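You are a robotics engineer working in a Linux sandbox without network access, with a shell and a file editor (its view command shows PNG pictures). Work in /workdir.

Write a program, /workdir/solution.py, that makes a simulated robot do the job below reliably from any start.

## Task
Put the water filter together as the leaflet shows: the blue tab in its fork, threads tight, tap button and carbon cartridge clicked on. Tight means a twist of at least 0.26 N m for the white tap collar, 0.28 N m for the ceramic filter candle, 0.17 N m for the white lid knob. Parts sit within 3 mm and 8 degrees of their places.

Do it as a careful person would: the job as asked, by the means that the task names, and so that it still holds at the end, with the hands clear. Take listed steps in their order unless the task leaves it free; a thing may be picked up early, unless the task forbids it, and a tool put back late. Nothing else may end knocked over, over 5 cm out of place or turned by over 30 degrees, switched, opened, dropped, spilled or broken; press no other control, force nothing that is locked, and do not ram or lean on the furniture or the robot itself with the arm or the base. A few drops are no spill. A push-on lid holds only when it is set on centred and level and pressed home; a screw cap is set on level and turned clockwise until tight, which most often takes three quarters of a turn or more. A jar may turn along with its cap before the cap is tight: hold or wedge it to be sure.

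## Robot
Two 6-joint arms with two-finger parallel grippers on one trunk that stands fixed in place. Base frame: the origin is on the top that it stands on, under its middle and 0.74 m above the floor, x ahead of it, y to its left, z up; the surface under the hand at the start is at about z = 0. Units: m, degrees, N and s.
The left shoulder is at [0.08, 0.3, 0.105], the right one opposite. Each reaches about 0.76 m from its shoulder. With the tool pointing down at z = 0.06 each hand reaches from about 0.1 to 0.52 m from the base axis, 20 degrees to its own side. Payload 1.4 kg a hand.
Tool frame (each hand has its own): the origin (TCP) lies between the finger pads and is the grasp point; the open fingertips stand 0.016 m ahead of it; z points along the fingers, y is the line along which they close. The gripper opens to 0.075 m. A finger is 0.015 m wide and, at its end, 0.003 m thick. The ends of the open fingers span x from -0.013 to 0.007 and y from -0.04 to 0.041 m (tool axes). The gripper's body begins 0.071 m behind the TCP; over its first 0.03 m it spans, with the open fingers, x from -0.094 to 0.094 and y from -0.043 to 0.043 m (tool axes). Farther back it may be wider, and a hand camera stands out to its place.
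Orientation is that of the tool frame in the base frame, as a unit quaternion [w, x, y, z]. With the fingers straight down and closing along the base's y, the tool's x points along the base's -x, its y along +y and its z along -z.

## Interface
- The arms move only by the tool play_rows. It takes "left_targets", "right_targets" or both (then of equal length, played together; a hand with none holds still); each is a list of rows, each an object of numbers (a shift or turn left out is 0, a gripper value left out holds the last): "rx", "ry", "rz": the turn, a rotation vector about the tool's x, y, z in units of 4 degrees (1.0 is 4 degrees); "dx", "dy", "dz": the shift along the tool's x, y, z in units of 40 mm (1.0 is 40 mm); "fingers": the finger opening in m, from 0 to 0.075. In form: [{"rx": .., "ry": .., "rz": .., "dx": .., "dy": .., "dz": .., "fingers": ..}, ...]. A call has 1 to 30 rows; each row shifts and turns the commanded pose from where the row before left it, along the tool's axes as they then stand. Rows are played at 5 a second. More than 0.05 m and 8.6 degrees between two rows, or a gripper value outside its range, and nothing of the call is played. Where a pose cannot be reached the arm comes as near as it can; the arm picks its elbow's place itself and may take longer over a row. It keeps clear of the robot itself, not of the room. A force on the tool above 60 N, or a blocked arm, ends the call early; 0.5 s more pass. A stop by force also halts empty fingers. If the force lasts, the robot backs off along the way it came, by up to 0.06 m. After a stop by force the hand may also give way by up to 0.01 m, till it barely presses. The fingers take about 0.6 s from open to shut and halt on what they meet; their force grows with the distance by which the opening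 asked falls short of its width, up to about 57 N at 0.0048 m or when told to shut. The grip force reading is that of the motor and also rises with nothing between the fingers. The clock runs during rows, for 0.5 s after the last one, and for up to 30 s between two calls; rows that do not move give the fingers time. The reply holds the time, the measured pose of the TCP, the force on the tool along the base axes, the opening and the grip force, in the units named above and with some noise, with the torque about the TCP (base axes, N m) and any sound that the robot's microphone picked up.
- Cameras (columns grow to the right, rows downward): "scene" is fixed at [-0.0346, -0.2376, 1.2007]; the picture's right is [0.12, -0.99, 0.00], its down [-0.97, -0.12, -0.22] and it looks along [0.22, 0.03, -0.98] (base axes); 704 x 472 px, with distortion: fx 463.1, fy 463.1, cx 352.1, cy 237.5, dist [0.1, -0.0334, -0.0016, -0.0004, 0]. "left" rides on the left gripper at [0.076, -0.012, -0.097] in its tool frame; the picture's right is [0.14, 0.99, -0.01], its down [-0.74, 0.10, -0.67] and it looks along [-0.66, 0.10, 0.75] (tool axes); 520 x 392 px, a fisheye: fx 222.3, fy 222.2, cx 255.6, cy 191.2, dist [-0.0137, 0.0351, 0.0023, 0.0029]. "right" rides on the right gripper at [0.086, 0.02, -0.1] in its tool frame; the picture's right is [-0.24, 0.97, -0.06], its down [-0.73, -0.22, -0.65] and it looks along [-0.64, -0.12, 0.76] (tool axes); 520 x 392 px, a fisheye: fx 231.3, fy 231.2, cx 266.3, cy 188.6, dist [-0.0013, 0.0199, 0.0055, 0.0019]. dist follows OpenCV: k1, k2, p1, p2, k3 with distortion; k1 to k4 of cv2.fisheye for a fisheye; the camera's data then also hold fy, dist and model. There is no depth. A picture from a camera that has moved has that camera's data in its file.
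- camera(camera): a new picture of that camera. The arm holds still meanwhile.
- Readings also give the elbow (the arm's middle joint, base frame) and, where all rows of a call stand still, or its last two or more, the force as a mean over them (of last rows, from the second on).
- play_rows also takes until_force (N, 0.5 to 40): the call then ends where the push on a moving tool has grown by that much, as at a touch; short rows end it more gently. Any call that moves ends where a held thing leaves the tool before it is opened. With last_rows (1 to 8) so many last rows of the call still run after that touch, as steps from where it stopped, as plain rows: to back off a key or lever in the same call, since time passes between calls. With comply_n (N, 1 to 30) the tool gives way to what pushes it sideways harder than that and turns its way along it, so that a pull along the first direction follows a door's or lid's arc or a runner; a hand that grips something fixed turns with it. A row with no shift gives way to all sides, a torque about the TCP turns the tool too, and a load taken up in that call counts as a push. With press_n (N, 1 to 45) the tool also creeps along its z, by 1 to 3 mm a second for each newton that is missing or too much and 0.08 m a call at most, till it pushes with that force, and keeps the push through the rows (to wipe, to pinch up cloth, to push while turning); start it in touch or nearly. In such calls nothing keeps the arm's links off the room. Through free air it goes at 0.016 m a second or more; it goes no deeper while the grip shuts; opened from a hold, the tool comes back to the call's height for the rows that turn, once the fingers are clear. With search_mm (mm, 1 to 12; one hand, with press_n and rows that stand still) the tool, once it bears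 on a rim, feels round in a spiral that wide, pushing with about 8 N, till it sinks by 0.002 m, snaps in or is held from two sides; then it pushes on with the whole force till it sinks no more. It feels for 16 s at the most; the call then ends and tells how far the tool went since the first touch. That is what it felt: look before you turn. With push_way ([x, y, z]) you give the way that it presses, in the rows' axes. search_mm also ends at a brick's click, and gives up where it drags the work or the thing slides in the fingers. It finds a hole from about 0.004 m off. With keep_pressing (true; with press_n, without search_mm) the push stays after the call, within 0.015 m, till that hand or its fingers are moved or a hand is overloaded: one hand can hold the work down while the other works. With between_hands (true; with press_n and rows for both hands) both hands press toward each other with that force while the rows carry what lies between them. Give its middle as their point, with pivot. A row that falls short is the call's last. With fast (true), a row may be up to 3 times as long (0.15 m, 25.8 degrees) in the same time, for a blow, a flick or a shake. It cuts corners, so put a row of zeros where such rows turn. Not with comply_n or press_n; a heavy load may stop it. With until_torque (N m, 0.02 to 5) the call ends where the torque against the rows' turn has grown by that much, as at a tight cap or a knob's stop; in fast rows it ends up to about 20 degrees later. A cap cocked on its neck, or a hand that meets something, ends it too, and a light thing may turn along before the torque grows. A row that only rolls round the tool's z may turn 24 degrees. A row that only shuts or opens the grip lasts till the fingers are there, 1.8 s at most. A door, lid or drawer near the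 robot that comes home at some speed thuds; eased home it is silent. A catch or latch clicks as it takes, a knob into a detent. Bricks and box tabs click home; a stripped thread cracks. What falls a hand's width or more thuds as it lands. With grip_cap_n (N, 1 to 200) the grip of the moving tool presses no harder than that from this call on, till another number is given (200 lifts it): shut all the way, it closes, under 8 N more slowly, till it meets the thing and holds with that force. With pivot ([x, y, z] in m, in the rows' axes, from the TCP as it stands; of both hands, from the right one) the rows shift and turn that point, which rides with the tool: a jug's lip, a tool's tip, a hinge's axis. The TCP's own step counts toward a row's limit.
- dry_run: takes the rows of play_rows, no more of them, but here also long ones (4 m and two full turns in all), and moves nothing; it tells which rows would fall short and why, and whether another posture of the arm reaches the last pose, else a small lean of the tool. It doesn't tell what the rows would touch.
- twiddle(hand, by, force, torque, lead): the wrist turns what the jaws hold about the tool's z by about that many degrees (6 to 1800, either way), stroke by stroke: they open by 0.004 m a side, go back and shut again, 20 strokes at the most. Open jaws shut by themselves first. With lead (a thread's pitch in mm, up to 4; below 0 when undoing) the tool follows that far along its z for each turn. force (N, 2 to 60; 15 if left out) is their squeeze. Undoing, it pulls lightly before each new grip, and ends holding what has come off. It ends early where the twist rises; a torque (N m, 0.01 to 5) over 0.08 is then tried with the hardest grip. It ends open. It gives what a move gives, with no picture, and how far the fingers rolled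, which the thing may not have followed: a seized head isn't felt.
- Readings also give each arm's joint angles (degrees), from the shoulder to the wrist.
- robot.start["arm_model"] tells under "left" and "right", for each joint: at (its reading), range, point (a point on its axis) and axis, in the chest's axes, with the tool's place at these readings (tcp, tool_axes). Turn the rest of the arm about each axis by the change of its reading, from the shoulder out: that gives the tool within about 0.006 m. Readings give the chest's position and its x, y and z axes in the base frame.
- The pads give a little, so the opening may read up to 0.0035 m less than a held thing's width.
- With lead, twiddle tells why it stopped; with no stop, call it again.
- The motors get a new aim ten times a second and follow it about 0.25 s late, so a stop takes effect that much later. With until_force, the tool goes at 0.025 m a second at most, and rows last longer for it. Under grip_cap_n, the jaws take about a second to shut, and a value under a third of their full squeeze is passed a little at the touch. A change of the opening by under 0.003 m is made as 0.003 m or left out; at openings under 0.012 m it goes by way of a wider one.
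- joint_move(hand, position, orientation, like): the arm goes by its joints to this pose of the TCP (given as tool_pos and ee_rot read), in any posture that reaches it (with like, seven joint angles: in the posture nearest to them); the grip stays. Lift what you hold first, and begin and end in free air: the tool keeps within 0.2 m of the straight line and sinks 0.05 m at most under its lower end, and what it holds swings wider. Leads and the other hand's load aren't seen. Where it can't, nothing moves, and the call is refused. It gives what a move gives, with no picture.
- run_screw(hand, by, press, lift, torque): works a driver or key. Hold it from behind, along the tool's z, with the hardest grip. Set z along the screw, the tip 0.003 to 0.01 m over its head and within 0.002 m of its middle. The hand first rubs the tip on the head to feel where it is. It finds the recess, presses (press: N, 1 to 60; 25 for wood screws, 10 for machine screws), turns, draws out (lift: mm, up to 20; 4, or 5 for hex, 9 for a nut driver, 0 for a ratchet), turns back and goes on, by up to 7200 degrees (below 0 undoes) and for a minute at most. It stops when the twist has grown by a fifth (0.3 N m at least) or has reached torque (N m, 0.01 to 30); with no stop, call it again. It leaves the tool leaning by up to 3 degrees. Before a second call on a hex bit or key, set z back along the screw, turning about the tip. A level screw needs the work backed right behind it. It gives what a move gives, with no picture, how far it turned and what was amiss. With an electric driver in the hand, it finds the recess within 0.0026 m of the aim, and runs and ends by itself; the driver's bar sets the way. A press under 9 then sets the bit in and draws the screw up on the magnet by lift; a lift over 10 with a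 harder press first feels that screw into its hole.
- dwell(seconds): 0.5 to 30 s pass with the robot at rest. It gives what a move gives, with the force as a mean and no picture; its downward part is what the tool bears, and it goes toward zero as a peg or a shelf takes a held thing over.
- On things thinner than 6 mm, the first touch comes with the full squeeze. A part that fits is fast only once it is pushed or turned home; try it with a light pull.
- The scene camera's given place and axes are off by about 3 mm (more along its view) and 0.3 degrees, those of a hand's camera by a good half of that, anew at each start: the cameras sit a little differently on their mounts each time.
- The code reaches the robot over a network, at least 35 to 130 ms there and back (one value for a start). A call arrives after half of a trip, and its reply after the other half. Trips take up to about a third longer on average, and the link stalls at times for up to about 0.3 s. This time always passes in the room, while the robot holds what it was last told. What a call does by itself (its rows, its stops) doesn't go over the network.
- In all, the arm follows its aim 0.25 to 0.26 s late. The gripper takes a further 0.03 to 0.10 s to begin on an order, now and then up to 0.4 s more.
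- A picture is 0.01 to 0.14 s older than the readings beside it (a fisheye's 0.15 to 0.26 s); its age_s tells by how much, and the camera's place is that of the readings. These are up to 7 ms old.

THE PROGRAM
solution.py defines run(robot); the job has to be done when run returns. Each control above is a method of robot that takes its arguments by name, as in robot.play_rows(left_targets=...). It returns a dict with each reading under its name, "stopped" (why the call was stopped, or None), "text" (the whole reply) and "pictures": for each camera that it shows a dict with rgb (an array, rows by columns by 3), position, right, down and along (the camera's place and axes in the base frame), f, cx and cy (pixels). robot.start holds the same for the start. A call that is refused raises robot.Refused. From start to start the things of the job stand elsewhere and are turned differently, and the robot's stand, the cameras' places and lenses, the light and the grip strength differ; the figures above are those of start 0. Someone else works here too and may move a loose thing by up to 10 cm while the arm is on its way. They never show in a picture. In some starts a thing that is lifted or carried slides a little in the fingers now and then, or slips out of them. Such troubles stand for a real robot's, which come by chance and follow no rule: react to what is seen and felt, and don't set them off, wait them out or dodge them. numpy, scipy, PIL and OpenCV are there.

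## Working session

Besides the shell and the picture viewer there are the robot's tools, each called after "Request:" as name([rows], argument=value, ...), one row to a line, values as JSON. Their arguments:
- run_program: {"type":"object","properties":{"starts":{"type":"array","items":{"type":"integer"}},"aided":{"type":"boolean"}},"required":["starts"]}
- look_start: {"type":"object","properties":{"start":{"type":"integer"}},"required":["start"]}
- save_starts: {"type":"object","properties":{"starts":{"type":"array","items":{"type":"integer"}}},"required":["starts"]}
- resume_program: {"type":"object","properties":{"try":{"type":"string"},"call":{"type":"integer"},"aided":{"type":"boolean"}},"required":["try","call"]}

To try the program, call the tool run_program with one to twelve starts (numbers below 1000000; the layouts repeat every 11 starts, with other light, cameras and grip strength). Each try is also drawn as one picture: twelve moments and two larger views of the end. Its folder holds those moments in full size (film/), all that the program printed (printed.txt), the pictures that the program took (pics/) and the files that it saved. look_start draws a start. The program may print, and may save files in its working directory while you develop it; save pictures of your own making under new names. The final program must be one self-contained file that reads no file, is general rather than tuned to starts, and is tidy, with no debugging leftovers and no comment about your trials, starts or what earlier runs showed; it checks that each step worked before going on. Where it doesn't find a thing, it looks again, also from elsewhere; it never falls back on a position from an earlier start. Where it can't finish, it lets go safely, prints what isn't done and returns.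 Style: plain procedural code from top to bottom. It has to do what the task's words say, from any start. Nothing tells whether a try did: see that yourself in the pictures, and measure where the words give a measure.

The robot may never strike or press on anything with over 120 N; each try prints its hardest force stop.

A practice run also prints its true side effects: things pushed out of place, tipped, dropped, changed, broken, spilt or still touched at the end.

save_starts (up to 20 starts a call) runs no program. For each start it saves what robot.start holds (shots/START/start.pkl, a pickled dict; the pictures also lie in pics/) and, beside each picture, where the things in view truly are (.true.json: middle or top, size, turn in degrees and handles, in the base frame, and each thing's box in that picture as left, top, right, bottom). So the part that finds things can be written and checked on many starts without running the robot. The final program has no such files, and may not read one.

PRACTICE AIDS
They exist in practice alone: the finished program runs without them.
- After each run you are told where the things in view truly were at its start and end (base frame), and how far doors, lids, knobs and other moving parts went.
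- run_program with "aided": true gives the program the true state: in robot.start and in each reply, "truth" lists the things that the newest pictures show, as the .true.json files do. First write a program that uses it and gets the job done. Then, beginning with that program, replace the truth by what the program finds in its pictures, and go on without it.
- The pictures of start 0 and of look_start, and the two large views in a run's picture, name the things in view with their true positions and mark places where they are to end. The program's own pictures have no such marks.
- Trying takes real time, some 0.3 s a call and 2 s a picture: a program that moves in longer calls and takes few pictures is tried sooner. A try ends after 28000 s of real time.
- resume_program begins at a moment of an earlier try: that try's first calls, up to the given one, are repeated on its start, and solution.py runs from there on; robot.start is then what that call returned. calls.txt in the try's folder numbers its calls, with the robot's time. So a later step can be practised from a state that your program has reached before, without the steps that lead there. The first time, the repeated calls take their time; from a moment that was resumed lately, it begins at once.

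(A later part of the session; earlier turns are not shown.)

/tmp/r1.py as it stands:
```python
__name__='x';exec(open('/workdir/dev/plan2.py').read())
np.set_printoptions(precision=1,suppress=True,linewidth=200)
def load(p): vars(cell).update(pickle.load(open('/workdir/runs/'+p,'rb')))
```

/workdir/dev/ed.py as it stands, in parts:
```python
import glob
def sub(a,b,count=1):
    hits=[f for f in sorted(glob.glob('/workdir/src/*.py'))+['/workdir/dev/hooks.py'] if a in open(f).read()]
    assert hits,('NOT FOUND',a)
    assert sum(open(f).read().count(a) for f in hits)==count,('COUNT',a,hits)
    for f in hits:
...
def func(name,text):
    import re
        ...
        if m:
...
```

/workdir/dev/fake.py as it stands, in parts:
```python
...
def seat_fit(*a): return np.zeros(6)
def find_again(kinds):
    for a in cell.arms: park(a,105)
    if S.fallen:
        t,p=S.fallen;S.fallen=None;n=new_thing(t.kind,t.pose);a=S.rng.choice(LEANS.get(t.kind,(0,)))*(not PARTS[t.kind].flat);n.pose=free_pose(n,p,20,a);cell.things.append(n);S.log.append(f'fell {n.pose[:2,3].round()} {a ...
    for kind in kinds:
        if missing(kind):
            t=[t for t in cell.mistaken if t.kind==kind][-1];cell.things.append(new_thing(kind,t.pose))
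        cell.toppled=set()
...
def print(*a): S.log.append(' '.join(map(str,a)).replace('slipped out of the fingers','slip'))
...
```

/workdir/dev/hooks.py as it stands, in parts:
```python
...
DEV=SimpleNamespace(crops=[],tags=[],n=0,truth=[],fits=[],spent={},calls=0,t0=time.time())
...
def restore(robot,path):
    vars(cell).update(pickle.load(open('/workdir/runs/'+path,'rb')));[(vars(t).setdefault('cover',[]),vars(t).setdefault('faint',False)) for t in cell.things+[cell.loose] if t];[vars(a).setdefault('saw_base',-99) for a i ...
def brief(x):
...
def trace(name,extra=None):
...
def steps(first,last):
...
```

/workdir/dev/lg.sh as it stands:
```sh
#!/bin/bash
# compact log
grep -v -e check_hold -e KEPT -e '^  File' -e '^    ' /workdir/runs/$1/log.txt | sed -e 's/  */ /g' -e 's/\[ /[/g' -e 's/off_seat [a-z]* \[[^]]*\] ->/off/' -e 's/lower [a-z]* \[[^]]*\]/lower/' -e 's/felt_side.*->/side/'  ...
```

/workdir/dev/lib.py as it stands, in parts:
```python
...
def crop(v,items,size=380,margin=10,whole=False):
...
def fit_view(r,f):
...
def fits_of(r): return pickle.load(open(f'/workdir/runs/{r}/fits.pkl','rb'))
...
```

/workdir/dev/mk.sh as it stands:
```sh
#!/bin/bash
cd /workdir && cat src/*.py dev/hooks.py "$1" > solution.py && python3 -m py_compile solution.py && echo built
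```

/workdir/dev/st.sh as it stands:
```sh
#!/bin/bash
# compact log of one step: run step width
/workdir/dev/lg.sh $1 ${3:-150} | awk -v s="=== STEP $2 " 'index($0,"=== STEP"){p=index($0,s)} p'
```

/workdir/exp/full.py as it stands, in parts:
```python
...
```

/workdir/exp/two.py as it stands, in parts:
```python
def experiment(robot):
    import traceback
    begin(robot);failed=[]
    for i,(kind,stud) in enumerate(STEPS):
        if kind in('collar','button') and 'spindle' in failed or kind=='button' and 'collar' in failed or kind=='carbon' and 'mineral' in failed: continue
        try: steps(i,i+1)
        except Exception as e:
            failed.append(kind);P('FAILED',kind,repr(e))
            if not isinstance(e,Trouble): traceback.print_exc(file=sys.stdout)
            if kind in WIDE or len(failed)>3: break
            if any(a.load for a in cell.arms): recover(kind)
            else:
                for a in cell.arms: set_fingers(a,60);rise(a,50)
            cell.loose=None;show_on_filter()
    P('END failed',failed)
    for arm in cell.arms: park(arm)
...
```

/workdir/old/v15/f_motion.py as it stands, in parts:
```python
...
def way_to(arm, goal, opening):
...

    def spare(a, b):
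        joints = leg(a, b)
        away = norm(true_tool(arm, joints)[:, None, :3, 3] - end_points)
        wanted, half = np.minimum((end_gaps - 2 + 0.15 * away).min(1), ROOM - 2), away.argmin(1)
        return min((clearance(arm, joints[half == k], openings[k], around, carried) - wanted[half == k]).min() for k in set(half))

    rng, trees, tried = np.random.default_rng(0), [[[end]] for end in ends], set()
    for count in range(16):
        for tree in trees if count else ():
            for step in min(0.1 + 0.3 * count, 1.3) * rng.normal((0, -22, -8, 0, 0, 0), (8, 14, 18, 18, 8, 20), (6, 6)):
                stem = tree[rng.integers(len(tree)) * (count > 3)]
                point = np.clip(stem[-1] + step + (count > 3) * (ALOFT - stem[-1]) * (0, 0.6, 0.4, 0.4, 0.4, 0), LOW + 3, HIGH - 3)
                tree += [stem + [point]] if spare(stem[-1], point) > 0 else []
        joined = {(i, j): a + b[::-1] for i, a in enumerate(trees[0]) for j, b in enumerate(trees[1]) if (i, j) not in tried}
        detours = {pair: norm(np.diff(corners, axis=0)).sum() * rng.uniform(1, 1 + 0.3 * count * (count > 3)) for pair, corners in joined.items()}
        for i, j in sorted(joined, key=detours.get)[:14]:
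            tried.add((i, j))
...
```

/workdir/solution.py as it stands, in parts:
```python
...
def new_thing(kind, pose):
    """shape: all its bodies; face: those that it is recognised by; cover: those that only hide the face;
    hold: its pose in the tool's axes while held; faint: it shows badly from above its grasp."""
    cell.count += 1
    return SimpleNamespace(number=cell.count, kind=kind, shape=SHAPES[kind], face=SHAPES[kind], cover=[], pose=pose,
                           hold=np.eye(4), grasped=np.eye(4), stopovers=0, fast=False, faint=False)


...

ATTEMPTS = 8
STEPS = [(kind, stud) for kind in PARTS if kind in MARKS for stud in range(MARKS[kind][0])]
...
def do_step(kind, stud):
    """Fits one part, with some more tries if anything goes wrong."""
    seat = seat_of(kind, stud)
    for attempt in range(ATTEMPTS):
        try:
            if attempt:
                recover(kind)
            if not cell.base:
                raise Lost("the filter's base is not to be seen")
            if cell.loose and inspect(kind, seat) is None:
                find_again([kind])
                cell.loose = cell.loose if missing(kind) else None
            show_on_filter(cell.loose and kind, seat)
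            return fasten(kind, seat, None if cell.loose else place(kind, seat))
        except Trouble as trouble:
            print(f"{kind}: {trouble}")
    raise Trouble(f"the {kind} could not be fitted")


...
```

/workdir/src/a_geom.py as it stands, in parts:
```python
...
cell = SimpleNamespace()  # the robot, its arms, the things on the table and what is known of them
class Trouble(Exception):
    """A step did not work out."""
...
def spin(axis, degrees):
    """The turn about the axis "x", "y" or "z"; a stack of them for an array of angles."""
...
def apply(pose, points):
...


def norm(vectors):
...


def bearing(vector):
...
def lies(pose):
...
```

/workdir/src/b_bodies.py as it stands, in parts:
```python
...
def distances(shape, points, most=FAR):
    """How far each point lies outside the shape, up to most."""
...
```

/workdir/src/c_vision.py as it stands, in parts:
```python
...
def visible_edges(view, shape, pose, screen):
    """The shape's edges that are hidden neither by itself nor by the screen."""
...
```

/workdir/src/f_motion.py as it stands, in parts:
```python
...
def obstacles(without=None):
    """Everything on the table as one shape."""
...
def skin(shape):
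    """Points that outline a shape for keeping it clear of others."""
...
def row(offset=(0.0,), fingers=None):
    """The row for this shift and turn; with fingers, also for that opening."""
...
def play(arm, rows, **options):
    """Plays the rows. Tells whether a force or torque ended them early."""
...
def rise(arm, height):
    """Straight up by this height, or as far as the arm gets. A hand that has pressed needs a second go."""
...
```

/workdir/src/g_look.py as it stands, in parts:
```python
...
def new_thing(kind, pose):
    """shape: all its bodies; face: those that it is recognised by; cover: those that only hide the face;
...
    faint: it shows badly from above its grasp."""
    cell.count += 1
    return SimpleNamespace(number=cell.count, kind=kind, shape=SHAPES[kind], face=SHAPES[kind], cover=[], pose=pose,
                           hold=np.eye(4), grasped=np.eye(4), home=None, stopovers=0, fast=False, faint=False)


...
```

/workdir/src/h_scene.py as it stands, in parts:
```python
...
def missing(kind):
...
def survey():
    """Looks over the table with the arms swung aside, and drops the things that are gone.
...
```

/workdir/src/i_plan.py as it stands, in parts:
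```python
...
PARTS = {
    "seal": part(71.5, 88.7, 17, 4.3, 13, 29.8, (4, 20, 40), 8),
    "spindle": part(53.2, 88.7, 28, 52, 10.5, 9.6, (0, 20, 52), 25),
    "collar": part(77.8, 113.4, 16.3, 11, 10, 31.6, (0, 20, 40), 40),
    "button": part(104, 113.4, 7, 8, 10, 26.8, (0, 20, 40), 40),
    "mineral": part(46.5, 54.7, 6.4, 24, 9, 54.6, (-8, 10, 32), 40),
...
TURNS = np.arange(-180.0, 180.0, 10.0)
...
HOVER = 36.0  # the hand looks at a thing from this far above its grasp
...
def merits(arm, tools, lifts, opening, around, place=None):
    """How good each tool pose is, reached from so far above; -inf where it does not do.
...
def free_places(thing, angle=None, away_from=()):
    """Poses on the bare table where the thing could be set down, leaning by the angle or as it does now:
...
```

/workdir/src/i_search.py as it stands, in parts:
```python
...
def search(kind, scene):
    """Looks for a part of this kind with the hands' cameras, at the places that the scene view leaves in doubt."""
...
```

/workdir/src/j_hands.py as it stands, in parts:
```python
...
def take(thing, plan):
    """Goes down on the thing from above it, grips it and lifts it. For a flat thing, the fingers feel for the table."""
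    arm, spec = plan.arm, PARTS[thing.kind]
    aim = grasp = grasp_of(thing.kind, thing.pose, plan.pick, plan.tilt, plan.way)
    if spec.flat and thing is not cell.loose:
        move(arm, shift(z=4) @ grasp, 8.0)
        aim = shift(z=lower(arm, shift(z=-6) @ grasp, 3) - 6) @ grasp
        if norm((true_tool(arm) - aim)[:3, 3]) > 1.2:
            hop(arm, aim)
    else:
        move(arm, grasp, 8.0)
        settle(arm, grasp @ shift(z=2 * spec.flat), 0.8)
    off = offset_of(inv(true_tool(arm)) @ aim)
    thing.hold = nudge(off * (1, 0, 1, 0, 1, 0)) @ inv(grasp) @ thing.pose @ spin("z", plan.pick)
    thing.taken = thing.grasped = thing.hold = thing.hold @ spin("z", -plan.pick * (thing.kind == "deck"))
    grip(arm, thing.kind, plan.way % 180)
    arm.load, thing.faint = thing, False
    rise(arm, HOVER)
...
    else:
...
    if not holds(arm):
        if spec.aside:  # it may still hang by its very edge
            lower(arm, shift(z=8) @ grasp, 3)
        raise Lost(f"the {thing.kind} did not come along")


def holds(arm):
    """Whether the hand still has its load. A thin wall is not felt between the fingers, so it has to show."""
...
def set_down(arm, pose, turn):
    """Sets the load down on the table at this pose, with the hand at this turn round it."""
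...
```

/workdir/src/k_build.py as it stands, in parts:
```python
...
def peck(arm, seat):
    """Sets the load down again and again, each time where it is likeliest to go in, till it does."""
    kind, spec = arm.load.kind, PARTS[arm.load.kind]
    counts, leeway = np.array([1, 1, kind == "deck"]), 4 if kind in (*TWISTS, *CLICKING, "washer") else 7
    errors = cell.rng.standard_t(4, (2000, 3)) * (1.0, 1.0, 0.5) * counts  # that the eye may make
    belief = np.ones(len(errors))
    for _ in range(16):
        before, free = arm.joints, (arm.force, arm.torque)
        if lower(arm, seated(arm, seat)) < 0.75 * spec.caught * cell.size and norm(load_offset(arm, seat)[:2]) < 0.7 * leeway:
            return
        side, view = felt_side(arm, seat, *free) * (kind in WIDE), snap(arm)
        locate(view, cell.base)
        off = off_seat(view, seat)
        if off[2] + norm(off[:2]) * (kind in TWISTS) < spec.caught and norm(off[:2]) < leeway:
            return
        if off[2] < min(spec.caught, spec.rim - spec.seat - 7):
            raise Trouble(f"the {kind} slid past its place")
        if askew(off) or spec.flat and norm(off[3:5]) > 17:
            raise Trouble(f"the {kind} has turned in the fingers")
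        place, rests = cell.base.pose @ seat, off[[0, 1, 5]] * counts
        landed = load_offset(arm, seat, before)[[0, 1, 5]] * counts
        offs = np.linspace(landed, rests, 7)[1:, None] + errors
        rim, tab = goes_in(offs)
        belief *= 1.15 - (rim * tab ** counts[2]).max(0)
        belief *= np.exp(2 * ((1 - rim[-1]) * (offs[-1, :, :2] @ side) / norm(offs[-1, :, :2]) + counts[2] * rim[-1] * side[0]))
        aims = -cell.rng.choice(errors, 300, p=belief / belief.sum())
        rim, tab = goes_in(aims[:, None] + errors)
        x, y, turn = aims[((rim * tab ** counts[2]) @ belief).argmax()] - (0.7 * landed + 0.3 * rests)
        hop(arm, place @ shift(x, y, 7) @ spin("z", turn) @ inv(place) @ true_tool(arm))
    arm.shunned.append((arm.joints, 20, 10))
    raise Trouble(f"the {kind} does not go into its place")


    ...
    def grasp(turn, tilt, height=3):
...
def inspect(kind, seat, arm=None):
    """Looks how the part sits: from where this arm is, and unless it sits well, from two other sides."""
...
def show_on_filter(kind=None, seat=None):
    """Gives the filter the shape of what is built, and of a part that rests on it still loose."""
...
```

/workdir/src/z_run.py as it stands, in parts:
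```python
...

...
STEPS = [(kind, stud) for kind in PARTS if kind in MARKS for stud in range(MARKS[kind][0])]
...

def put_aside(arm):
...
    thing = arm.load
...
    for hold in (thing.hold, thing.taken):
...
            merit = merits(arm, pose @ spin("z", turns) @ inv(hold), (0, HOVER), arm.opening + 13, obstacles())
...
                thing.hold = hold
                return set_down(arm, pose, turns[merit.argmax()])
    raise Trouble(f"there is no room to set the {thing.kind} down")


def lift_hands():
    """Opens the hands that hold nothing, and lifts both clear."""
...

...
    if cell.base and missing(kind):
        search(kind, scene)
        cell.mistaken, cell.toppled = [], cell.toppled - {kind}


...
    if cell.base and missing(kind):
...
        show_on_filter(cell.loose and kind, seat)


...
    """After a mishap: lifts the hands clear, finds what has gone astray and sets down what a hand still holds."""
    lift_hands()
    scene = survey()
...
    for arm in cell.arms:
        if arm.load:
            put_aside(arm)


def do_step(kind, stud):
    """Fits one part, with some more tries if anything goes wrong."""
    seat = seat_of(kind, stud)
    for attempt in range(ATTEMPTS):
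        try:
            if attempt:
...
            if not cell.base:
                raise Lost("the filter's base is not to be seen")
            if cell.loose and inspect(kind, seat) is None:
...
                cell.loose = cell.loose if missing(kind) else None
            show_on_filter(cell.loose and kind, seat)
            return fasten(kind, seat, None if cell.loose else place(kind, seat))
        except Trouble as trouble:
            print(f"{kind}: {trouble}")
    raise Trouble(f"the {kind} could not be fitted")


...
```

```bash
cd /workdir && cat > /tmp/ed5.py <<'E'
exec(open('/workdir/dev/ed.py').read())
func('put_aside','''
def put_aside(arm):
    """Sets the load down on the bare table, or back where it came from.
    If it has slid too far for that, the hand goes there as it was at the grasp."""
    thing = arm.load
    turns, poses = np.zeros(1) if lies(thing.pose) or thing.kind == "deck" else TURNS, list(free_places(thing))
    if thing.home is not None and distances(obstacles(), apply(thing.home, skin(thing.shape))).min() > -2:
        poses += [thing.home] * bool(lies(thing.home) == lies(thing.pose))
    for hold in (thing.hold, thing.taken):
        for pose in poses:
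            merit = merits(arm, pose @ spin("z", turns) @ inv(hold), (0, HOVER), arm.opening + 13, obstacles())
            if merit.max() > (0 if pose is thing.home else 8):
                thing.hold = hold
                return set_down(arm, pose, turns[merit.argmax()])
    raise Trouble(f"there is no room to set the {thing.kind} down")
''')
sub('''    arm.load, thing.faint = thing, False
    rise(arm, HOVER)
''','''    arm.load, thing.faint = thing, False
    rise(arm, HOVER)
    if thing is cell.loose:  # it may stick on the filter, and gentle fingers are slow to shut
        play(arm, [row()] * 10)
    else:
        thing.home = thing.pose
''')
sub("stopovers=0, fast=False, faint=False)","home=None, stopovers=0, fast=False, faint=False)")
sub('''    hold: its pose in the tool's axes while held; faint: it shows badly from above its grasp."""''',
'''    hold: its pose in the tool's axes while held; home: its pose on the table when it was picked up;
    faint: it shows badly from above its grasp."""''')
func('find_again','''
def seek(kind, scene):
    """Searches for a part of this kind, if one is missing after the survey with this scene view."""
    if cell.base and missing(kind):
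        search(kind, scene)
        cell.mistaken, cell.toppled = [], cell.toppled - {kind}


def look_on_filter(kind, seat):
    """Looks whether a part that is missing has stayed behind on its seat."""
    if cell.base and missing(kind):
        cell.loose = new_thing(kind, None)
        cell.loose = None if inspect(kind, seat) is None else cell.loose
        show_on_filter(cell.loose and kind, seat)
''')
func('recover','''
def recover(kind, seat):
    """After a mishap: lifts the hands clear, finds what has gone astray and sets down what a hand still holds."""
    lift_hands()
    scene = survey()
    if not cell.loose and PARTS[kind].flat:
        look_on_filter(kind, seat)
    if not cell.loose:
        seek(kind, scene)
        look_on_filter(kind, seat)
    for arm in cell.arms:
        if arm.load:
            put_aside(arm)
''')
sub("                recover(kind)\n            if not cell.base:","                recover(kind, seat)\n            if not cell.base:")
sub("                find_again([kind])\n","                seek(kind, survey())\n")
sub("ATTEMPTS = 8","ATTEMPTS = 12")
E
python3 /tmp/ed5.py; sed -i 's/recover(kind)$/recover(kind,seat_of(kind,stud))/' exp/full.py; sed -n '/^def missing/,/^def /p;/^def lies/,/^def /p' src/*.py; sed -n 89,98p dev/fake.py
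for d in runs/07[56]_* runs/083_*; do echo -n "$(dev/st.sh ${d#runs/} 6 100 | grep -c '] lower') "; done; echo; for r in 86 87 84; do grep "=== STEP" runs/083_start$r/log.txt | sed 's/\[\([0-9]*\)|.*/\1/' | tr '\n' ' '; echo; done; grep -B7 "candle: the fingers missed" runs/083_start87/log.txt | cut -c1-200;  grep -B4 "collar: the" runs/083_start8[29]/log.txt | cut -c17-220
```

```text
def lies(pose):
    return 45 < lean(pose) < 135


def slopes_of(function, values):
def missing(kind):
    return MARKS[kind][0] - cell.fitted.count(kind) - sum(it.kind == kind for it in cell.things)


def believed(kind, found):
def seat_fit(*a): return np.zeros(6)
def find_again(kinds):
    for a in cell.arms: park(a,105)
    if S.fallen:
        t,p=S.fallen;S.fallen=None;n=new_thing(t.kind,t.pose);a=S.rng.choice(LEANS.get(t.kind,(0,)))*(not PARTS[t.kind].flat);n.pose=free_pose(n,p,20,a);cell.things.append(n);S.log.append(f'fell {n.pose[:2,3].round()} {a}')
    for kind in kinds:
        if missing(kind):
            t=[t for t in cell.mistaken if t.kind==kind][-1];cell.things.append(new_thing(kind,t.pose))
        cell.toppled=set()
_best_drag=best_drag;_drag=drag
2 2 1 2 2 2 1 3 1 2 2 1 2 1 2 1 2 2 1 2 2 2 1 2 2 1 1 1 16 1 
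83 258 286 516 558 581 620 645 667 688 711 829 971 1105 1125 1169 1196 1221 1247 
83 271 316 583 609 627 658 678 698 718 743 857 993 1171 1191 1213 1259 1283 1307 
83 161 215 363 400 420 455 477 500 525 552 660 778 898 922 946 967 994 1026 
[1123|1966]   bear 24.0 -0.0 moved [ 0.1  5.8 -0.1] [ 3.   0.3 -0. ] F[ 0.2  1.4 22.2] T[0.2, -0.06, -0.06] o25.4 z220.2 0.0
[1124|1967]   bear 24.0 -3.5 moved [ -4.3  -5.7 -20.5] [-2.3  1.1 -2.7] F[-0.9 -4.7 24.8] T[0.2, 0.04, -0.04] o25.4 z199.5 [ 0.  2.  2. 19.  1.  0.]
[1125|1968]   bear 24.0 -3.5 moved [-0.1 -0.2 -0.2] [-0.2  0.1 -3.6] F[-1.6 -5.9 25.2] T[0.33, -0.07, -0.02] o25.4 z199.3 [ 0.  2.  2. 19.  0.  0.]
[1126|1968]   >> stopped in row 3 (right hand): the arm was blocked; the commanded pose is now the measured one
[1126|1970]   bear 26.0 -3.5 moved [ 1.9  6.8 21. ] [ 4.7 -1.5 -3. ] F[-1.1 -4.3 29.4] T[0.22, -0.12, -0.05] o25.4 z220.0 0.0
[1127|1970]   >> right hand out of reach, approached as far as the arm can: row 1 (row 1: the arm can't take that pose from this posture; short by 0.0 m and 5.0 degrees)
[1128|1972]   part 0.74 [ 0.3 -1.   2.8 -0.2  0.2] base [271.4 266.9  -0.4] -88.9 [([273.0, 255.0, 125.0], -89.0)]
candle: the fingers missed the candle
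/log.txt-[197|290] base est [376.5 240.9  -4.5] -97.8 size 0.877 true [354. 237.  49.] tilt 0 yaw -98.0 [-0.008, 0.106] [(array([269., 255.,  67.]), 0, 179.0, [0.04, 0.094])]
/log.txt-[197|290] KEPT s2.pkl
/log.txt-[197|290] === STEP 2 ('collar', 0)
/log.txt-[197|290] next_carry collar [268.6 255.6  63.8] -> (collar[106. 529.  -4.] plan(left w0 t24 110>110 s40.0 m22) None)
/log.txt:collar: the left arm was stopped on its way

/log.txt-[226|387]   >> right hand would fall short: row 26 (row 26: the arm would meet the robot's body; short by 0.012 m and 3.0 degrees; no clear posture reaches the last pose from here)
/log.txt-[227|387]   >> right hand would fall short: row 28 (row 28: the arm would meet the robot's body; short by 0.013 m and 3.0 degrees; no clear posture reaches the last pose from here)
/log.txt-[228|387]   >> right hand would fall short: row 28 (row 28: the arm would meet the robot's body; short by 0.013 m and 2.0 degrees; no clear posture reaches the last pose from here)
/log.txt-[229|387]   >> right hand would fall short: row 30 (row 30: the arm would meet the robot's body; short by 0.013 m and 2.0 degrees; no clear posture reaches the last pose from here)
/log.txt:collar: the robot is in its right arm's way

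/log.txt-[248|426] go_above collar[129. 107.  -6.] plan(right w0 t32 130>170 s110.0 m27) -> False
/log.txt-[248|426] next_carry collar [275.4 -75.5  71.3] -> (collar[129. 107.  -6.] plan(right w0 t32 120>170 s110.0 m27) None)
/log.txt-[251|431] examine view collar[128. 103.  -6.] [127.6 103.4  -6.2] 5 -> fit(0.53 v0.8 l180)
/log.txt-[254|434] go_above collar[127. 104.  -6.] plan(right w0 t32 120>170 s110.0 m27) -> True
/log.txt:collar: the fingers missed the collar: they stand 0 mm apart
```

```bash
cd /workdir && cat > /tmp/e6.py <<'E'
exec(open('/tmp/r1.py').read())
r='083_start90';F=fits_of(r);ims=[]
for f in F:
    if 423<=f['call']<=486:
        t={x['name']:x for x in f['truth']};d,b=t.get('candle deck'),t.get('filter base')
        if f['who']=='locate': print(f['call'],round(f['found'].score,2),round(norm(f['found'].values),1),f['found'].pose[:3,3],round(bearing(f['found'].pose[:3,0]),1),b and (b['centre'],b['yaw']),d and (d['centre'],d['yaw'],d['tilt']))
        if f['call'] in (432,461):
            v=fit_view(r,f);ims.append(crop(v,[(f['found'].pose,visible_edges(v,f['shape'],f['found'].pose,f['screen']))],600))
cv2.imwrite('/tmp/v.jpg',np.vstack([np.hstack(ims[:2]),np.hstack(ims[-2:])])[:,:,::-1])
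E
python3 /tmp/e6.py | awk '!s[$1]++'
```

```text
423 0.55 1.6 [390.2  64.7  -1.6] -102.0 ([0.365, 0.063, 0.055], -102.0) ([0.384, 0.054, 0.147], -102.0, 1)
425 0.57 1.1 [389.8  64.7  -0.9] -101.9 ([0.365, 0.063, 0.055], -102.0) ([0.387, 0.055, 0.138], -102.0, 0)
427 0.6 1.0 [389.7  64.9  -1. ] -101.7 ([0.365, 0.063, 0.055], -102.0) ([0.387, 0.054, 0.135], -102.0, 0)
429 0.58 0.5 [389.8  64.8  -1.2] -101.8 ([0.365, 0.063, 0.055], -102.0) ([0.387, 0.055, 0.136], -102.0, 0)
432 0.64 1.1 [389.6  64.6  -1.5] -101.6 ([0.365, 0.063, 0.055], -102.0) ([0.389, 0.055, 0.126], -103.0, 1)
435 0.64 1.2 [389.7  64.5  -1.5] -101.6 ([0.365, 0.063, 0.055], -102.0) ([0.388, 0.056, 0.126], -102.0, 1)
439 0.63 1.4 [389.5  64.4  -1.7] -101.5 ([0.365, 0.063, 0.055], -102.0) ([0.389, 0.056, 0.126], -102.0, 1)
443 0.63 1.4 [389.8  64.4  -1.8] -101.5 ([0.365, 0.063, 0.055], -102.0) ([0.389, 0.056, 0.125], -102.0, 1)
446 0.61 1.3 [389.9  64.6  -1.9] -101.6 ([0.366, 0.063, 0.055], -102.0) ([0.39, 0.057, 0.126], -102.0, 1)
450 0.63 1.3 [389.9  64.5  -1.8] -101.6 ([0.366, 0.063, 0.055], -102.0) ([0.39, 0.056, 0.126], -101.0, 1)
453 0.62 1.0 [389.9  64.8  -1.7] -101.7 ([0.366, 0.063, 0.055], -102.0) ([0.389, 0.058, 0.126], -102.0, 1)
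457 0.62 1.0 [390.1  64.6  -1.5] -101.6 ([0.366, 0.063, 0.055], -102.0) ([0.389, 0.059, 0.126], -102.0, 1)
461 0.65 1.2 [390.2  64.7  -1.5] -101.5 ([0.366, 0.063, 0.055], -102.0) ([0.389, 0.057, 0.124], -103.0, 1)
464 0.66 1.3 [390.4  64.8  -1. ] -101.4 ([0.366, 0.063, 0.055], -102.0) ([0.387, 0.059, 0.126], -102.0, 1)
467 0.67 1.1 [390.4  65.1  -1.6] -101.7 ([0.366, 0.063, 0.055], -102.0) ([0.387, 0.058, 0.126], -99.0, 1)
471 0.66 0.9 [390.1  64.8  -1.4] -101.5 ([0.366, 0.063, 0.055], -102.0) ([0.388, 0.059, 0.126], -100.0, 1)
475 0.67 1.6 [390.5  64.9  -0.8] -101.4 ([0.366, 0.063, 0.055], -102.0) ([0.387, 0.059, 0.126], -102.0, 1)
479 0.64 1.1 [390.3  65.3  -1.1] -101.5 ([0.366, 0.063, 0.055], -102.0) ([0.388, 0.058, 0.126], -101.0, 1)
483 0.65 1.5 [390.8  64.8  -1.4] -101.4 ([0.366, 0.064, 0.055], -102.0) ([0.389, 0.06, 0.126], -102.0, 1)
486 0.66 0.9 [390.5  65.   -1.3] -101.5 ([0.366, 0.064, 0.055], -102.0) ([0.387, 0.058, 0.126], -100.0, 1)
```

View /tmp/v.jpg

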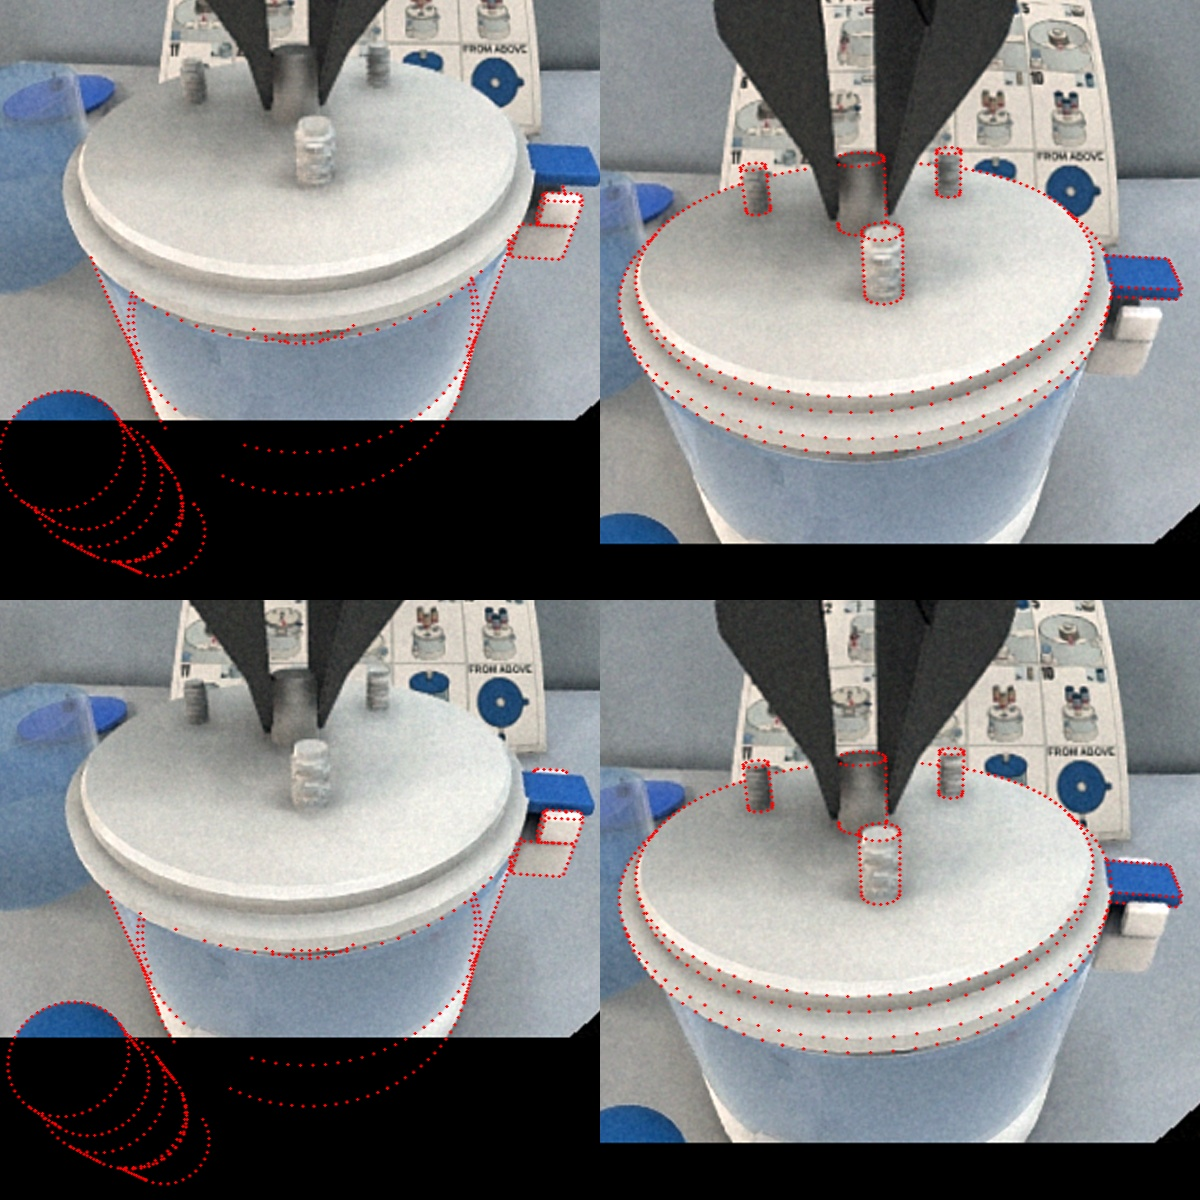

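```bash
cd /workdir && cat > /tmp/ed6.py <<'E'
exec(open('/workdir/dev/ed.py').read())
sub('''    for _ in range(16):
        before, free''','''    for count in range(16):
        before, free''')
sub('''        belief *= 1.15 - (rim * tab ** counts[2]).max(0)
        belief *= np.exp(2 * ((1 - rim[-1]) * (offs[-1, :, :2] @ side) / norm(offs[-1, :, :2]) + counts[2] * rim[-1] * side[0]))
''','''        by_rim = np.exp(2 * (1 - rim[-1]) * (offs[-1, :, :2] @ side) / norm(offs[-1, :, :2]))
        on_fork = counts[2] * (1 - 0.7 * tab[-1]) * (1 + rim[-1]) / 2
        belief = belief ** (1 if count < 2 else 0.75) * (1.15 - (rim * tab ** counts[2]).max(0))
        belief *= (1 - on_fork) * by_rim + on_fork * np.exp(2 * side[0])
        drift = 0.9 if count % 2 else 0.3  # the share of its slide that the load may make before it lands
''')
sub("- (0.7 * landed + 0.3 * rests)","- landed - drift * (rests - landed)")
sub("vars(t).setdefault('faint',False))","vars(t).setdefault('faint',False),vars(t).setdefault('home',None))")
E
python3 /tmp/ed6.py; cat > exp/t4.py <<'E'
def experiment(robot):
    global peck
    restore(robot,'083_start90/s6.pkl')
    _p=peck;n=[0]
    def peck(arm,seat):
        n[0]+=1;_p(arm,seat)
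        if n[0]==1: rise(arm,30);raise Trouble('test of put_aside')
    steps(6,7)
ATTEMPTS=3
E
dev/mk.sh exp/t4.py
```

```text
built
```

Request:
resume_program(try="083_start90", call=408, aided=true)

```text
start 90: the program ran to its end; ended at 753 s after 62 calls; force stops 0; side effects: none; picture: runs/084_start90/film.png
truly, at the start (base frame, m): filter base middle [0.363, 0.059, 0.055], turned -97.0 degrees; red tap seal middle [0.322, -0.067, -0.001], turned -79.0 degrees; tap spindle middle [0.164, 0.047, 0.024], turned 4.0 degrees; mineral stone cartridge middle [0.503, 0.117, 0.015], turned -28.0 degrees; candle deck middle [0.465, -0.134, 0.017], turned -71.0 degrees; black rubber washer middle [0.287, -0.167, -0.001], turned 15.0 degrees; blue mesh sleeve middle [0.109, 0.188, 0.028], turned 135.0 degrees; black rubber washer middle [0.173, -0.008, -0.001], turned -139.0 degrees; blue mesh sleeve middle [0.278, -0.311, 0.028], turned 27.0 degrees; black rubber washer middle [0.255, -0.23, -0.001], turned -100.0 degrees; blue mesh sleeve middle [0.101, -0.067, 0.028], turned 83.0 degrees; clear upper tank middle [0.425, 0.285, 0.049], turned -77.0 degrees; blue filter lid middle [0.645, 0.426, 0.018], turned -172.0 degrees; white tap collar middle [0.092, 0.417, 0.006], turned 143.0 degrees; blue tap button middle [0.23, 0.219, 0.005], turned -95.0 degrees; black carbon cartridge middle [0.389, 0.541, 0.01], turned -3.0 degrees
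truly, at the end (base frame, m): filter base middle [0.365, 0.063, 0.055], turned -102.0 degrees; red tap seal middle [0.28, 0.088, 0.065], turned -102.0 degrees; mineral stone cartridge middle [0.389, 0.065, 0.056], turned -130.0 degrees; candle deck middle [0.387, 0.055, 0.119], turned -103.0 degrees; black rubber washer middle [0.287, -0.167, -0.001], turned 15.0 degrees; blue mesh sleeve middle [0.109, 0.188, 0.028], turned 135.0 degrees; black rubber washer middle [0.173, -0.008, -0.001], turned -139.0 degrees; blue mesh sleeve middle [0.278, -0.311, 0.028], turned 27.0 degrees; black rubber washer middle [0.255, -0.23, -0.001], turned -100.0 degrees; blue mesh sleeve middle [0.101, -0.067, 0.028], turned 83.0 degrees; clear upper tank middle [0.425, 0.285, 0.049], turned -77.0 degrees; blue filter lid middle [0.645, 0.426, 0.018], turned -172.0 degrees; white tap collar middle [0.28, 0.088, 0.077], turned 1.0 degrees; blue tap button middle [0.281, 0.088, 0.099], turned -87.0 degrees; black carbon cartridge middle [0.389, 0.065, 0.08], turned -82.0 degrees; ceramic filter candle middle [0.551, -0.01, 0.014], turned 162.0 degrees
```

```bash
cd /workdir; cp old/plain_a.py solution.py; dev/st.sh $(ls runs | grep _start90 | tail -1) 6 170 | grep -v check_hold
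```

```text
[408|665] === STEP 6 ('deck', 0)
[408|665] next_carry deck [388.4 65.3 100. ] -> (deck[464. -123. -1.] plan(right w0 t32 120>120 sFalse m33) None)
[414|674] go_above deck[462. -125. -1.] plan(right w0 t32 120>120 sFalse m33) -> True
[417|679] grip right deck 0 -> None F[1.6 -0. 2.9] T[0.03, 0.06, 0.04] o14.1 z33.8
[421|683] off [3. -4.6 30. -0.5 -0.6 0. ]
[423|685] off [-1.6 1.6 22.9 -0.1 0.2 -0.3]
[425|688] off [0.2 -2. 18.6 -0.2 -0.2 -0.1]
[427|690] off [-1.1 1. 22. 0.5 0.2 0.3]
[429|696] lower -> -0.4 F[0.8 2.2 1.4] T[-0.03, -0.07, -0.02] o14.1 z135.0
[429|696] IN by readings [-0.5 0.2 -0.4 0.3 0.4 -0. ]
deck: test of put_aside
[438|709] survey -> view missing []
[443|722] lower -> 14.8 F[-1.8 -0.9 4.2] T[0.0, 0.14, -0.03] o14.1 z33.2
[446|725] set_down right [462.3 -124.8 -1.2] 0.0 -> None
[446|725] next_carry deck [389.8 65.7 100. ] -> (deck[462. -126. -1.] plan(right w0 t32 120>120 sFalse m33) None)
[452|730] go_above deck[461. -126. -1.] plan(right w0 t32 120>120 sFalse m33) -> True
[457|736] grip right deck 0 -> None F[-0.5 -0.1 0.1] T[-0.02, -0.05, 0.0] o14.1 z34.2
[461|741] off [1. -1.5 29.6 0.5 -0.2 0.5]
[463|743] off [-0.1 -0.5 19.6 -0.1 -0.1 -0.3]
[465|746] off [0.2 -0.2 19.8 -0.1 0.1 -0.2]
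[467|751] lower -> 0.9 F[-0.9 0.4 3.4] T[0.01, -0.09, 0.01] o14.1 z136.8
[467|751] IN by readings [0.1 -0.6 1. -0.1 0.3 -0.1]
[470|753] seat_check right deck [0. 0. 112.9] -> [-0.5 0.2 0.8 0.3 0.1 -0.8]
[470|753] base est [389.9 65.8 -1. ] -102.3 size 0.894 true [365. 63. 55.] tilt 0 yaw -102.0 [-0.003, 0.113] [(([387., 55., 119.]), 0, -103.0, [0.099, 0.139])]
real 840 MB 292 cpu 11 {'dry_run': [6, 1, 0], 'play_rows': [15, 16, 28], 'camera': [13, 7, 0], 'play_rows+load': [18, 40, 45], 'dry_run+load': [5, 2, 0], 'play_rows+press
```

```bash
cd /workdir; cat > /tmp/pk.py <<'E'
import numpy as np
from scipy.special import expit
norm=lambda a:np.linalg.norm(a,axis=-1)
def goes_in(o): return expit(5-4.5*norm(o[...,:2])),expit(5-4.5*np.abs(o[...,1]+1.7*o[...,2]))
def trial(seed,new,deck):
    r=np.random.default_rng(seed);c=np.array([1,1,deck]);e=r.standard_t(4,3).clip(-4,4)*(.8,.8,.4)*c;a=r.uniform(0,6.3);d=np.array([np.cos(a),np.sin(a),0])*r.uniform(.5,2.5);u=r.uniform()
    errors=r.standard_t(4,(800,3))*(1,1,.5)*c;b=np.ones(800);pos=r.normal(size=3)*.4*c
    for k in range(16):
        landed=pos;rests=pos+d+r.normal(size=3)*.2*c
        T=np.linspace(landed+u*(rests-landed),rests,8)+e;rim=norm(T[:,:2])<1.05;tab=(np.abs(T[:,1]+1.7*T[:,2])<1.05)|(not deck)
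        if (rim&tab).any(): return k+1
        side=(np.array([1.,0]) if not tab[-1] and (rim[-1] or r.random()<.75) else T[-1,:2]/norm(T[-1,:2])*.8)+r.normal(size=2)*.25
        side*=deck or WIDE
        offs=np.linspace(landed,rests,7)[1:,None]+errors;rim,tab=goes_in(offs)
        if new:
            by=np.exp(2*(1-rim[-1])*(offs[-1,:,:2]@side)/norm(offs[-1,:,:2]));f=c[2]*(1-.7*tab[-1])*(1+rim[-1])/2
            b=b**(1 if k<2 else new)*(1.15-(rim*tab**c[2]).max(0));b*=(1-f)*by+f*np.exp(2*side[0]);dr=.9 if k%2 else .3
        else:
            b*=1.15-(rim*tab**c[2]).max(0);b*=np.exp(2*((1-rim[-1])*(offs[-1,:,:2]@side)/norm(offs[-1,:,:2])+c[2]*rim[-1]*side[0]));dr=.3
        aims=-r.choice(errors,80,p=b/b.sum());rim,tab=goes_in(aims[:,None]+errors)
        pos=landed+aims[((rim*tab**c[2])@b).argmax()]-landed-dr*(rests-landed)+r.normal(size=3)*(.6,.6,.4)*c+CARRY*(rests-landed)
    return 17
for CARRY in (0,.5):
  for deck,WIDE in ((1,1),(0,1),(0,0)):
    for new in (0,.75,.9,1):
        n=np.array([trial(s,new,deck) for s in range(300)]);print(CARRY,deck,WIDE,new,n.mean().round(2),(n>16).mean().round(3),end=' | ')
    print()
E
time python3 /tmp/pk.py; grep "KEPT p0" runs/083_start83/log.txt
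cat > exp/t5.py <<'E'
def experiment(robot):
    restore(robot,'083_start83/p0.pkl');DEV.calls=176
    cell.loose=None;cell.toppled={'seal'};show_on_filter();trace('look_on_filter')
    for a in cell.arms: a.load=None
    steps(0,1)
ATTEMPTS=6
E
dev/mk.sh exp/t5.py
```

```text
0 1 1 0 6.46 0.217 | 0 1 1 0.75 4.54 0.057 | 0 1 1 0.9 4.31 0.047 | 0 1 1 1 4.36 0.043 | 
0 0 1 0 2.26 0.0 | 0 0 1 0.75 2.32 0.0 | 0 0 1 0.9 2.24 0.0 | 0 0 1 1 2.22 0.0 | 
0 0 0 0 3.49 0.033 | 0 0 0 0.75 3.39 0.047 | 0 0 0 0.9 3.3 0.033 | 0 0 0 1 3.25 0.027 | 
0.5 1 1 0 7.4 0.28 | 0.5 1 1 0.75 4.81 0.07 | 0.5 1 1 0.9 4.77 0.057 | 0.5 1 1 1 4.83 0.05 | 
0.5 0 1 0 2.91 0.0 | 0.5 0 1 0.75 2.77 0.0 | 0.5 0 1 0.9 2.7 0.007 | 0.5 0 1 1 2.66 0.0 | 
0.5 0 0 0 4.21 0.05 | 0.5 0 0 0.75 4.17 0.08 | 0.5 0 0 0.9 3.92 0.05 | 0.5 0 0 1 3.65 0.033 | 
[144|209] KEPT p0.pkl
[557|1001] KEPT p0.pkl
[690|1189] KEPT p0.pkl
built
real	1m14.222s
user	1m2.795s
sys	0m11.558s
```

Request:
resume_program(try="083_start83", call=176, aided=true)

```text
start 83: the program ran to its end; ended at 879 s after 371 calls; force stops 1, the hardest at 60 N; side effects: none; picture: runs/085_start83/film.png
truly, at the start (base frame, m): filter base middle [0.341, -0.016, 0.061], turned -78.0 degrees; red tap seal middle [0.172, -0.004, 0.001], turned -61.0 degrees; tap spindle middle [0.271, 0.136, 0.028], turned -157.0 degrees; mineral stone cartridge middle [0.338, 0.214, 0.018], turned -98.0 degrees; candle deck middle [0.508, 0.499, 0.021], turned -87.0 degrees; black rubber washer middle [0.202, 0.152, 0.001], turned -155.0 degrees; blue mesh sleeve middle [0.308, 0.333, 0.032], turned -130.0 degrees; black rubber washer middle [0.263, -0.179, 0.001], turned 176.0 degrees; blue mesh sleeve middle [0.369, -0.424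, 0.032], turned 19.0 degrees; black rubber washer middle [0.207, -0.149, 0.001], turned -65.0 degrees; blue mesh sleeve middle [0.205, -0.398, 0.032], turned 137.0 degrees; clear upper tank middle [0.486, 0.231, 0.055], turned 175.0 degrees; blue filter lid middle [0.454, -0.236, 0.022], turned -30.0 degrees; white tap collar middle [0.354, 0.283, 0.009], turned -110.0 degrees; blue tap button middle [0.152, 0.076, 0.008], turned -144.0 degrees; black carbon cartridge middle [0.146, 0.404, 0.013], turned -171.0 degrees
truly, at the end (base frame, m): filter base middle [0.326, 0.047, 0.061], turned -74.0 degrees; red tap seal middle [0.213, 0.036, 0.001], turned 162.0 degrees; tap spindle middle [0.271, 0.136, 0.028], turned -157.0 degrees; mineral stone cartridge middle [0.338, 0.214, 0.018], turned -98.0 degrees; candle deck middle [0.508, 0.499, 0.021], turned -87.0 degrees; black rubber washer middle [0.202, 0.152, 0.001], turned -155.0 degrees; blue mesh sleeve middle [0.308, 0.333, 0.032], turned -130.0 degrees; black rubber washer middle [0.263, -0.179, 0.001], turned 176.0 degrees; blue mesh sleeve middle [0.369, -0.424, 0.032], turned 19.0 degrees; black rubber washer middle [0.207, -0.149, 0.001], turned -65.0 degrees; blue mesh sleeve middle [0.205, -0.398, 0.032], turned 137.0 degrees; clear upper tank middle [0.486, 0.231, 0.055], turned 175.0 degrees; blue filter lid middle [0.454, -0.236, 0.022], turned -30.0 degrees; white tap collar middle [0.354, 0.283, 0.009], turned -110.0 degrees; blue tap button middle [0.152, 0.076, 0.008], turned -144.0 degrees; ceramic filter candle middle [0.501, -0.052, 0.017], turned -142.0 degrees
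Trouble('the seal could not be fitted')
```

```bash
cd /workdir; cp old/plain_a.py solution.py; grep -v "examine\|off_seat\|look_at\|check_hold" runs/$(ls runs | grep _start83 | tail -1)/log.txt | cut -c1-170 | head -60
```

```text
[176|280] === STEP 0 ('seal', 0)
seal: no seal is to be seen
[261|372] survey -> view missing ['seal']
[261|372] best_hand fn (20 32 44 56 68) (0) 45 True -> (left 20 60.0 120.0)
[266|390] seat_check left seal [   0.  -124.1   71.5] -> [ -2.    2.3  13.  -15.2 -35.6   5. ]
[269|395] seat_check left seal [   0.  -124.1   71.5] -> [ -1.   -0.8  12.7 -28.1 -34.9   0.4]
[269|395] look_on_filter seal [   0.  -124.1   71.5] -> None
[269|395] best_hand fn (20 32 44 56 68) (0) 45 True -> (left 20 60.0 120.0)
[272|401] seat_check left seal [   0.  -124.1   71.5] -> [ -2.    2.7  13.  -15.6 -35.8   4.9]
[275|408] seat_check left seal [   0.  -124.1   71.5] -> [ -1.2  -0.7  12.8 -26.4 -33.5   0.6]
[275|408] best_hand fn (8 14 20 28) (-6 15 36) 36.9 True -> (left 28 90.0 90.0)
[278|415] best_hand fn (8 14 20 28 36 44) (0 33) 25.6 False -> (left 20 20.0 0.0)
[282|420] seat_check left seal [   0.  -124.1   71.5] -> [ -1.5   1.6  13.4 -15.6 -35.6   4.9]
[282|420] best_hand fn (20 32 44 56 68) (0) 45 True -> (left 20 60.0 120.0)
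[285|424] seat_check left seal [   0.  -124.1   71.5] -> [ -1.8   2.4  12.9 -15.4 -35.8   5. ]
[288|430] seat_check left seal [   0.  -124.1   71.5] -> [ -1.1  -0.9  12.5 -27.4 -33.4   0.2]
[295|444] grip left seal 0 -> None F[-0.3  0.5 -0. ] T[-0.03, 0.02, -0.03] o27.6 z94.1
[297|448] take_off [   0.  -124.1   71.5] [ -1.5   1.6  12.9 -15.6 -35.6   4.9] -> None
seal: the seal did not sit well
[305|461] survey -> view missing []
[305|461] look_on_filter seal [   0.  -124.1   71.5] -> None
[305|461] look_on_filter seal [   0.  -124.1   71.5] -> None
[310|476] lower left [139.3   2.   -1.3] -> 16.5 F[-0.5  2.1  5.5] T[0.03, -0.02, -0.01] o27.6 z15.2
[313|479] set_down left [140.    0.   -0.9] -70.0 -> None
[313|479] next_carry seal [231.   26.3  68.3] -> (seal[141.   2.  -1.] plan(left w0 t20 -70>0 sFalse m33) None)
[319|483] go_above seal[140.   3.  -1.] plan(left w0 t20 -70>0 sFalse m33) -> True
[322|490] lower left [138.9   5.   10. ] 3 -> 5.9 F[-0.1 -0.5  4.5] T[0.07, -0.05, 0.07] o44.8 z16.0
[323|494] grip left seal 0 -> None F[ 0.1 -0.5  2.9] T[0.0, 0.06, -0.01] o15.2 z15.9
[336|512] lower left [230.1  28.6  85.3] 2 -> 18.5 F[ 0.2 -0.5  3.5] T[0.04, 0.0, -0.01] o15.2 z103.8
[339|517] KEPT p0.pkl
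[339|517] best_hand fn (8 14 20 28) (-6 15 36) 36.9 True -> (left 28 90.0 90.0)
[342|521] best_hand fn (8 14 20 28 36 44) (0 33) 25.6 False -> (left 20 20.0 0.0)
[346|526] seat_check left seal [   0.  -124.1   71.5] -> [ 1.6 -3.3 12.  51.1 16.8 -4.9]
[346|526] best_hand fn (20 32 44 56 68) (0) 45 True -> (left 20 60.0 120.0)
[349|531] seat_check left seal [   0.  -124.1   71.5] -> [ 1.5 -2.4 11.4 50.7 -1.3  3.4]
[352|537] seat_check left seal [   0.  -124.1   71.5] -> [ 1.6 -3.9 12.5 50.9 17.3 -4.7]
[359|556] grip right seal 0 -> None F[0.3 0.8 0.1] T[-0.06, 0.0, -0.03] o27.6 z90.3
[361|560] take_off [   0.  -124.1   71.5] [ 1.6 -3.3 12.  50.9 16.8 -4.7] -> None
seal: the seal did not sit well
[369|573] survey -> view missing []
[369|573] look_on_filter seal [   0.  -124.1   71.5] -> None
[369|573] look_on_filter seal [   0.  -124.1   71.5] -> None
[376|590] lower right [140.2  -0.8  -2.3] -> 17.7 F[-0.6 -1.7  5.3] T[-0.02, -0.12, -0.03] o27.6 z15.4
[379|593] set_down right [140.    0.   -1.1] 100.0 -> None
[379|593] next_carry seal [230.4  25.8  68.2] -> (seal[140.   1.  -1.] plan(left w0 t20 -70>0 sFalse m33) None)
[385|606] go_above seal[137.   0.  -1.] plan(left w0 t20 -70>0 sFalse m33) -> True
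[387|611] lower left [136.5   2.8   9.9] 3 -> 6.1 F[ 0.2 -0.1  4.9] T[0.06, -0.11, -0.02] o45.2 z16.0
[389|616] grip left seal 0 -> None F[-0.1 -0.2  0.5] T[-0.03, 0.0, -0.03] o14.8 z16.4
[401|632] lower left [230.7  28.2  85.8] 2 -> 17.6 F[-0.1 -0.1  2.7] T[0.02, -0.01, 0.02] o14.8 z103.3
[404|636] KEPT p0.pkl
[404|636] best_hand fn (8 14 20 28) (-6 15 36) 36.9 True -> (left 28 90.0 90.0)
[407|640] best_hand fn (8 14 20 28 36 44) (0 33) 25.6 False -> (left 20 20.0 0.0)
[411|645] seat_check left seal [   0.  -124.1   71.5] -> [ 2.2 -3.3 12.1 49.3 28.2 -0.1]
[411|645] best_hand fn (20 32 44 56 68) (0) 45 True -> (left 20 60.0 120.0)
[414|650] seat_check left seal [   0.  -124.1   71.5] -> [ 2.3 -3.4 12.2 49.2 29.   0.2]
[417|656] seat_check left seal [   0.  -124.1   71.5] -> [ 2.5 -4.  12.3 48.8 28.5  0.1]
[424|673] grip right seal 0 -> None F[ 0.2 -0.5 -0.1] T[0.0, 0.01, -0.03] o27.6 z90.6
[426|677] take_off [   0.  -124.1   71.5] [ 2.3 -3.4 12.2 49.2 28.5  0.1] -> None
seal: the seal did not sit well
[434|690] survey -> view missing []
```

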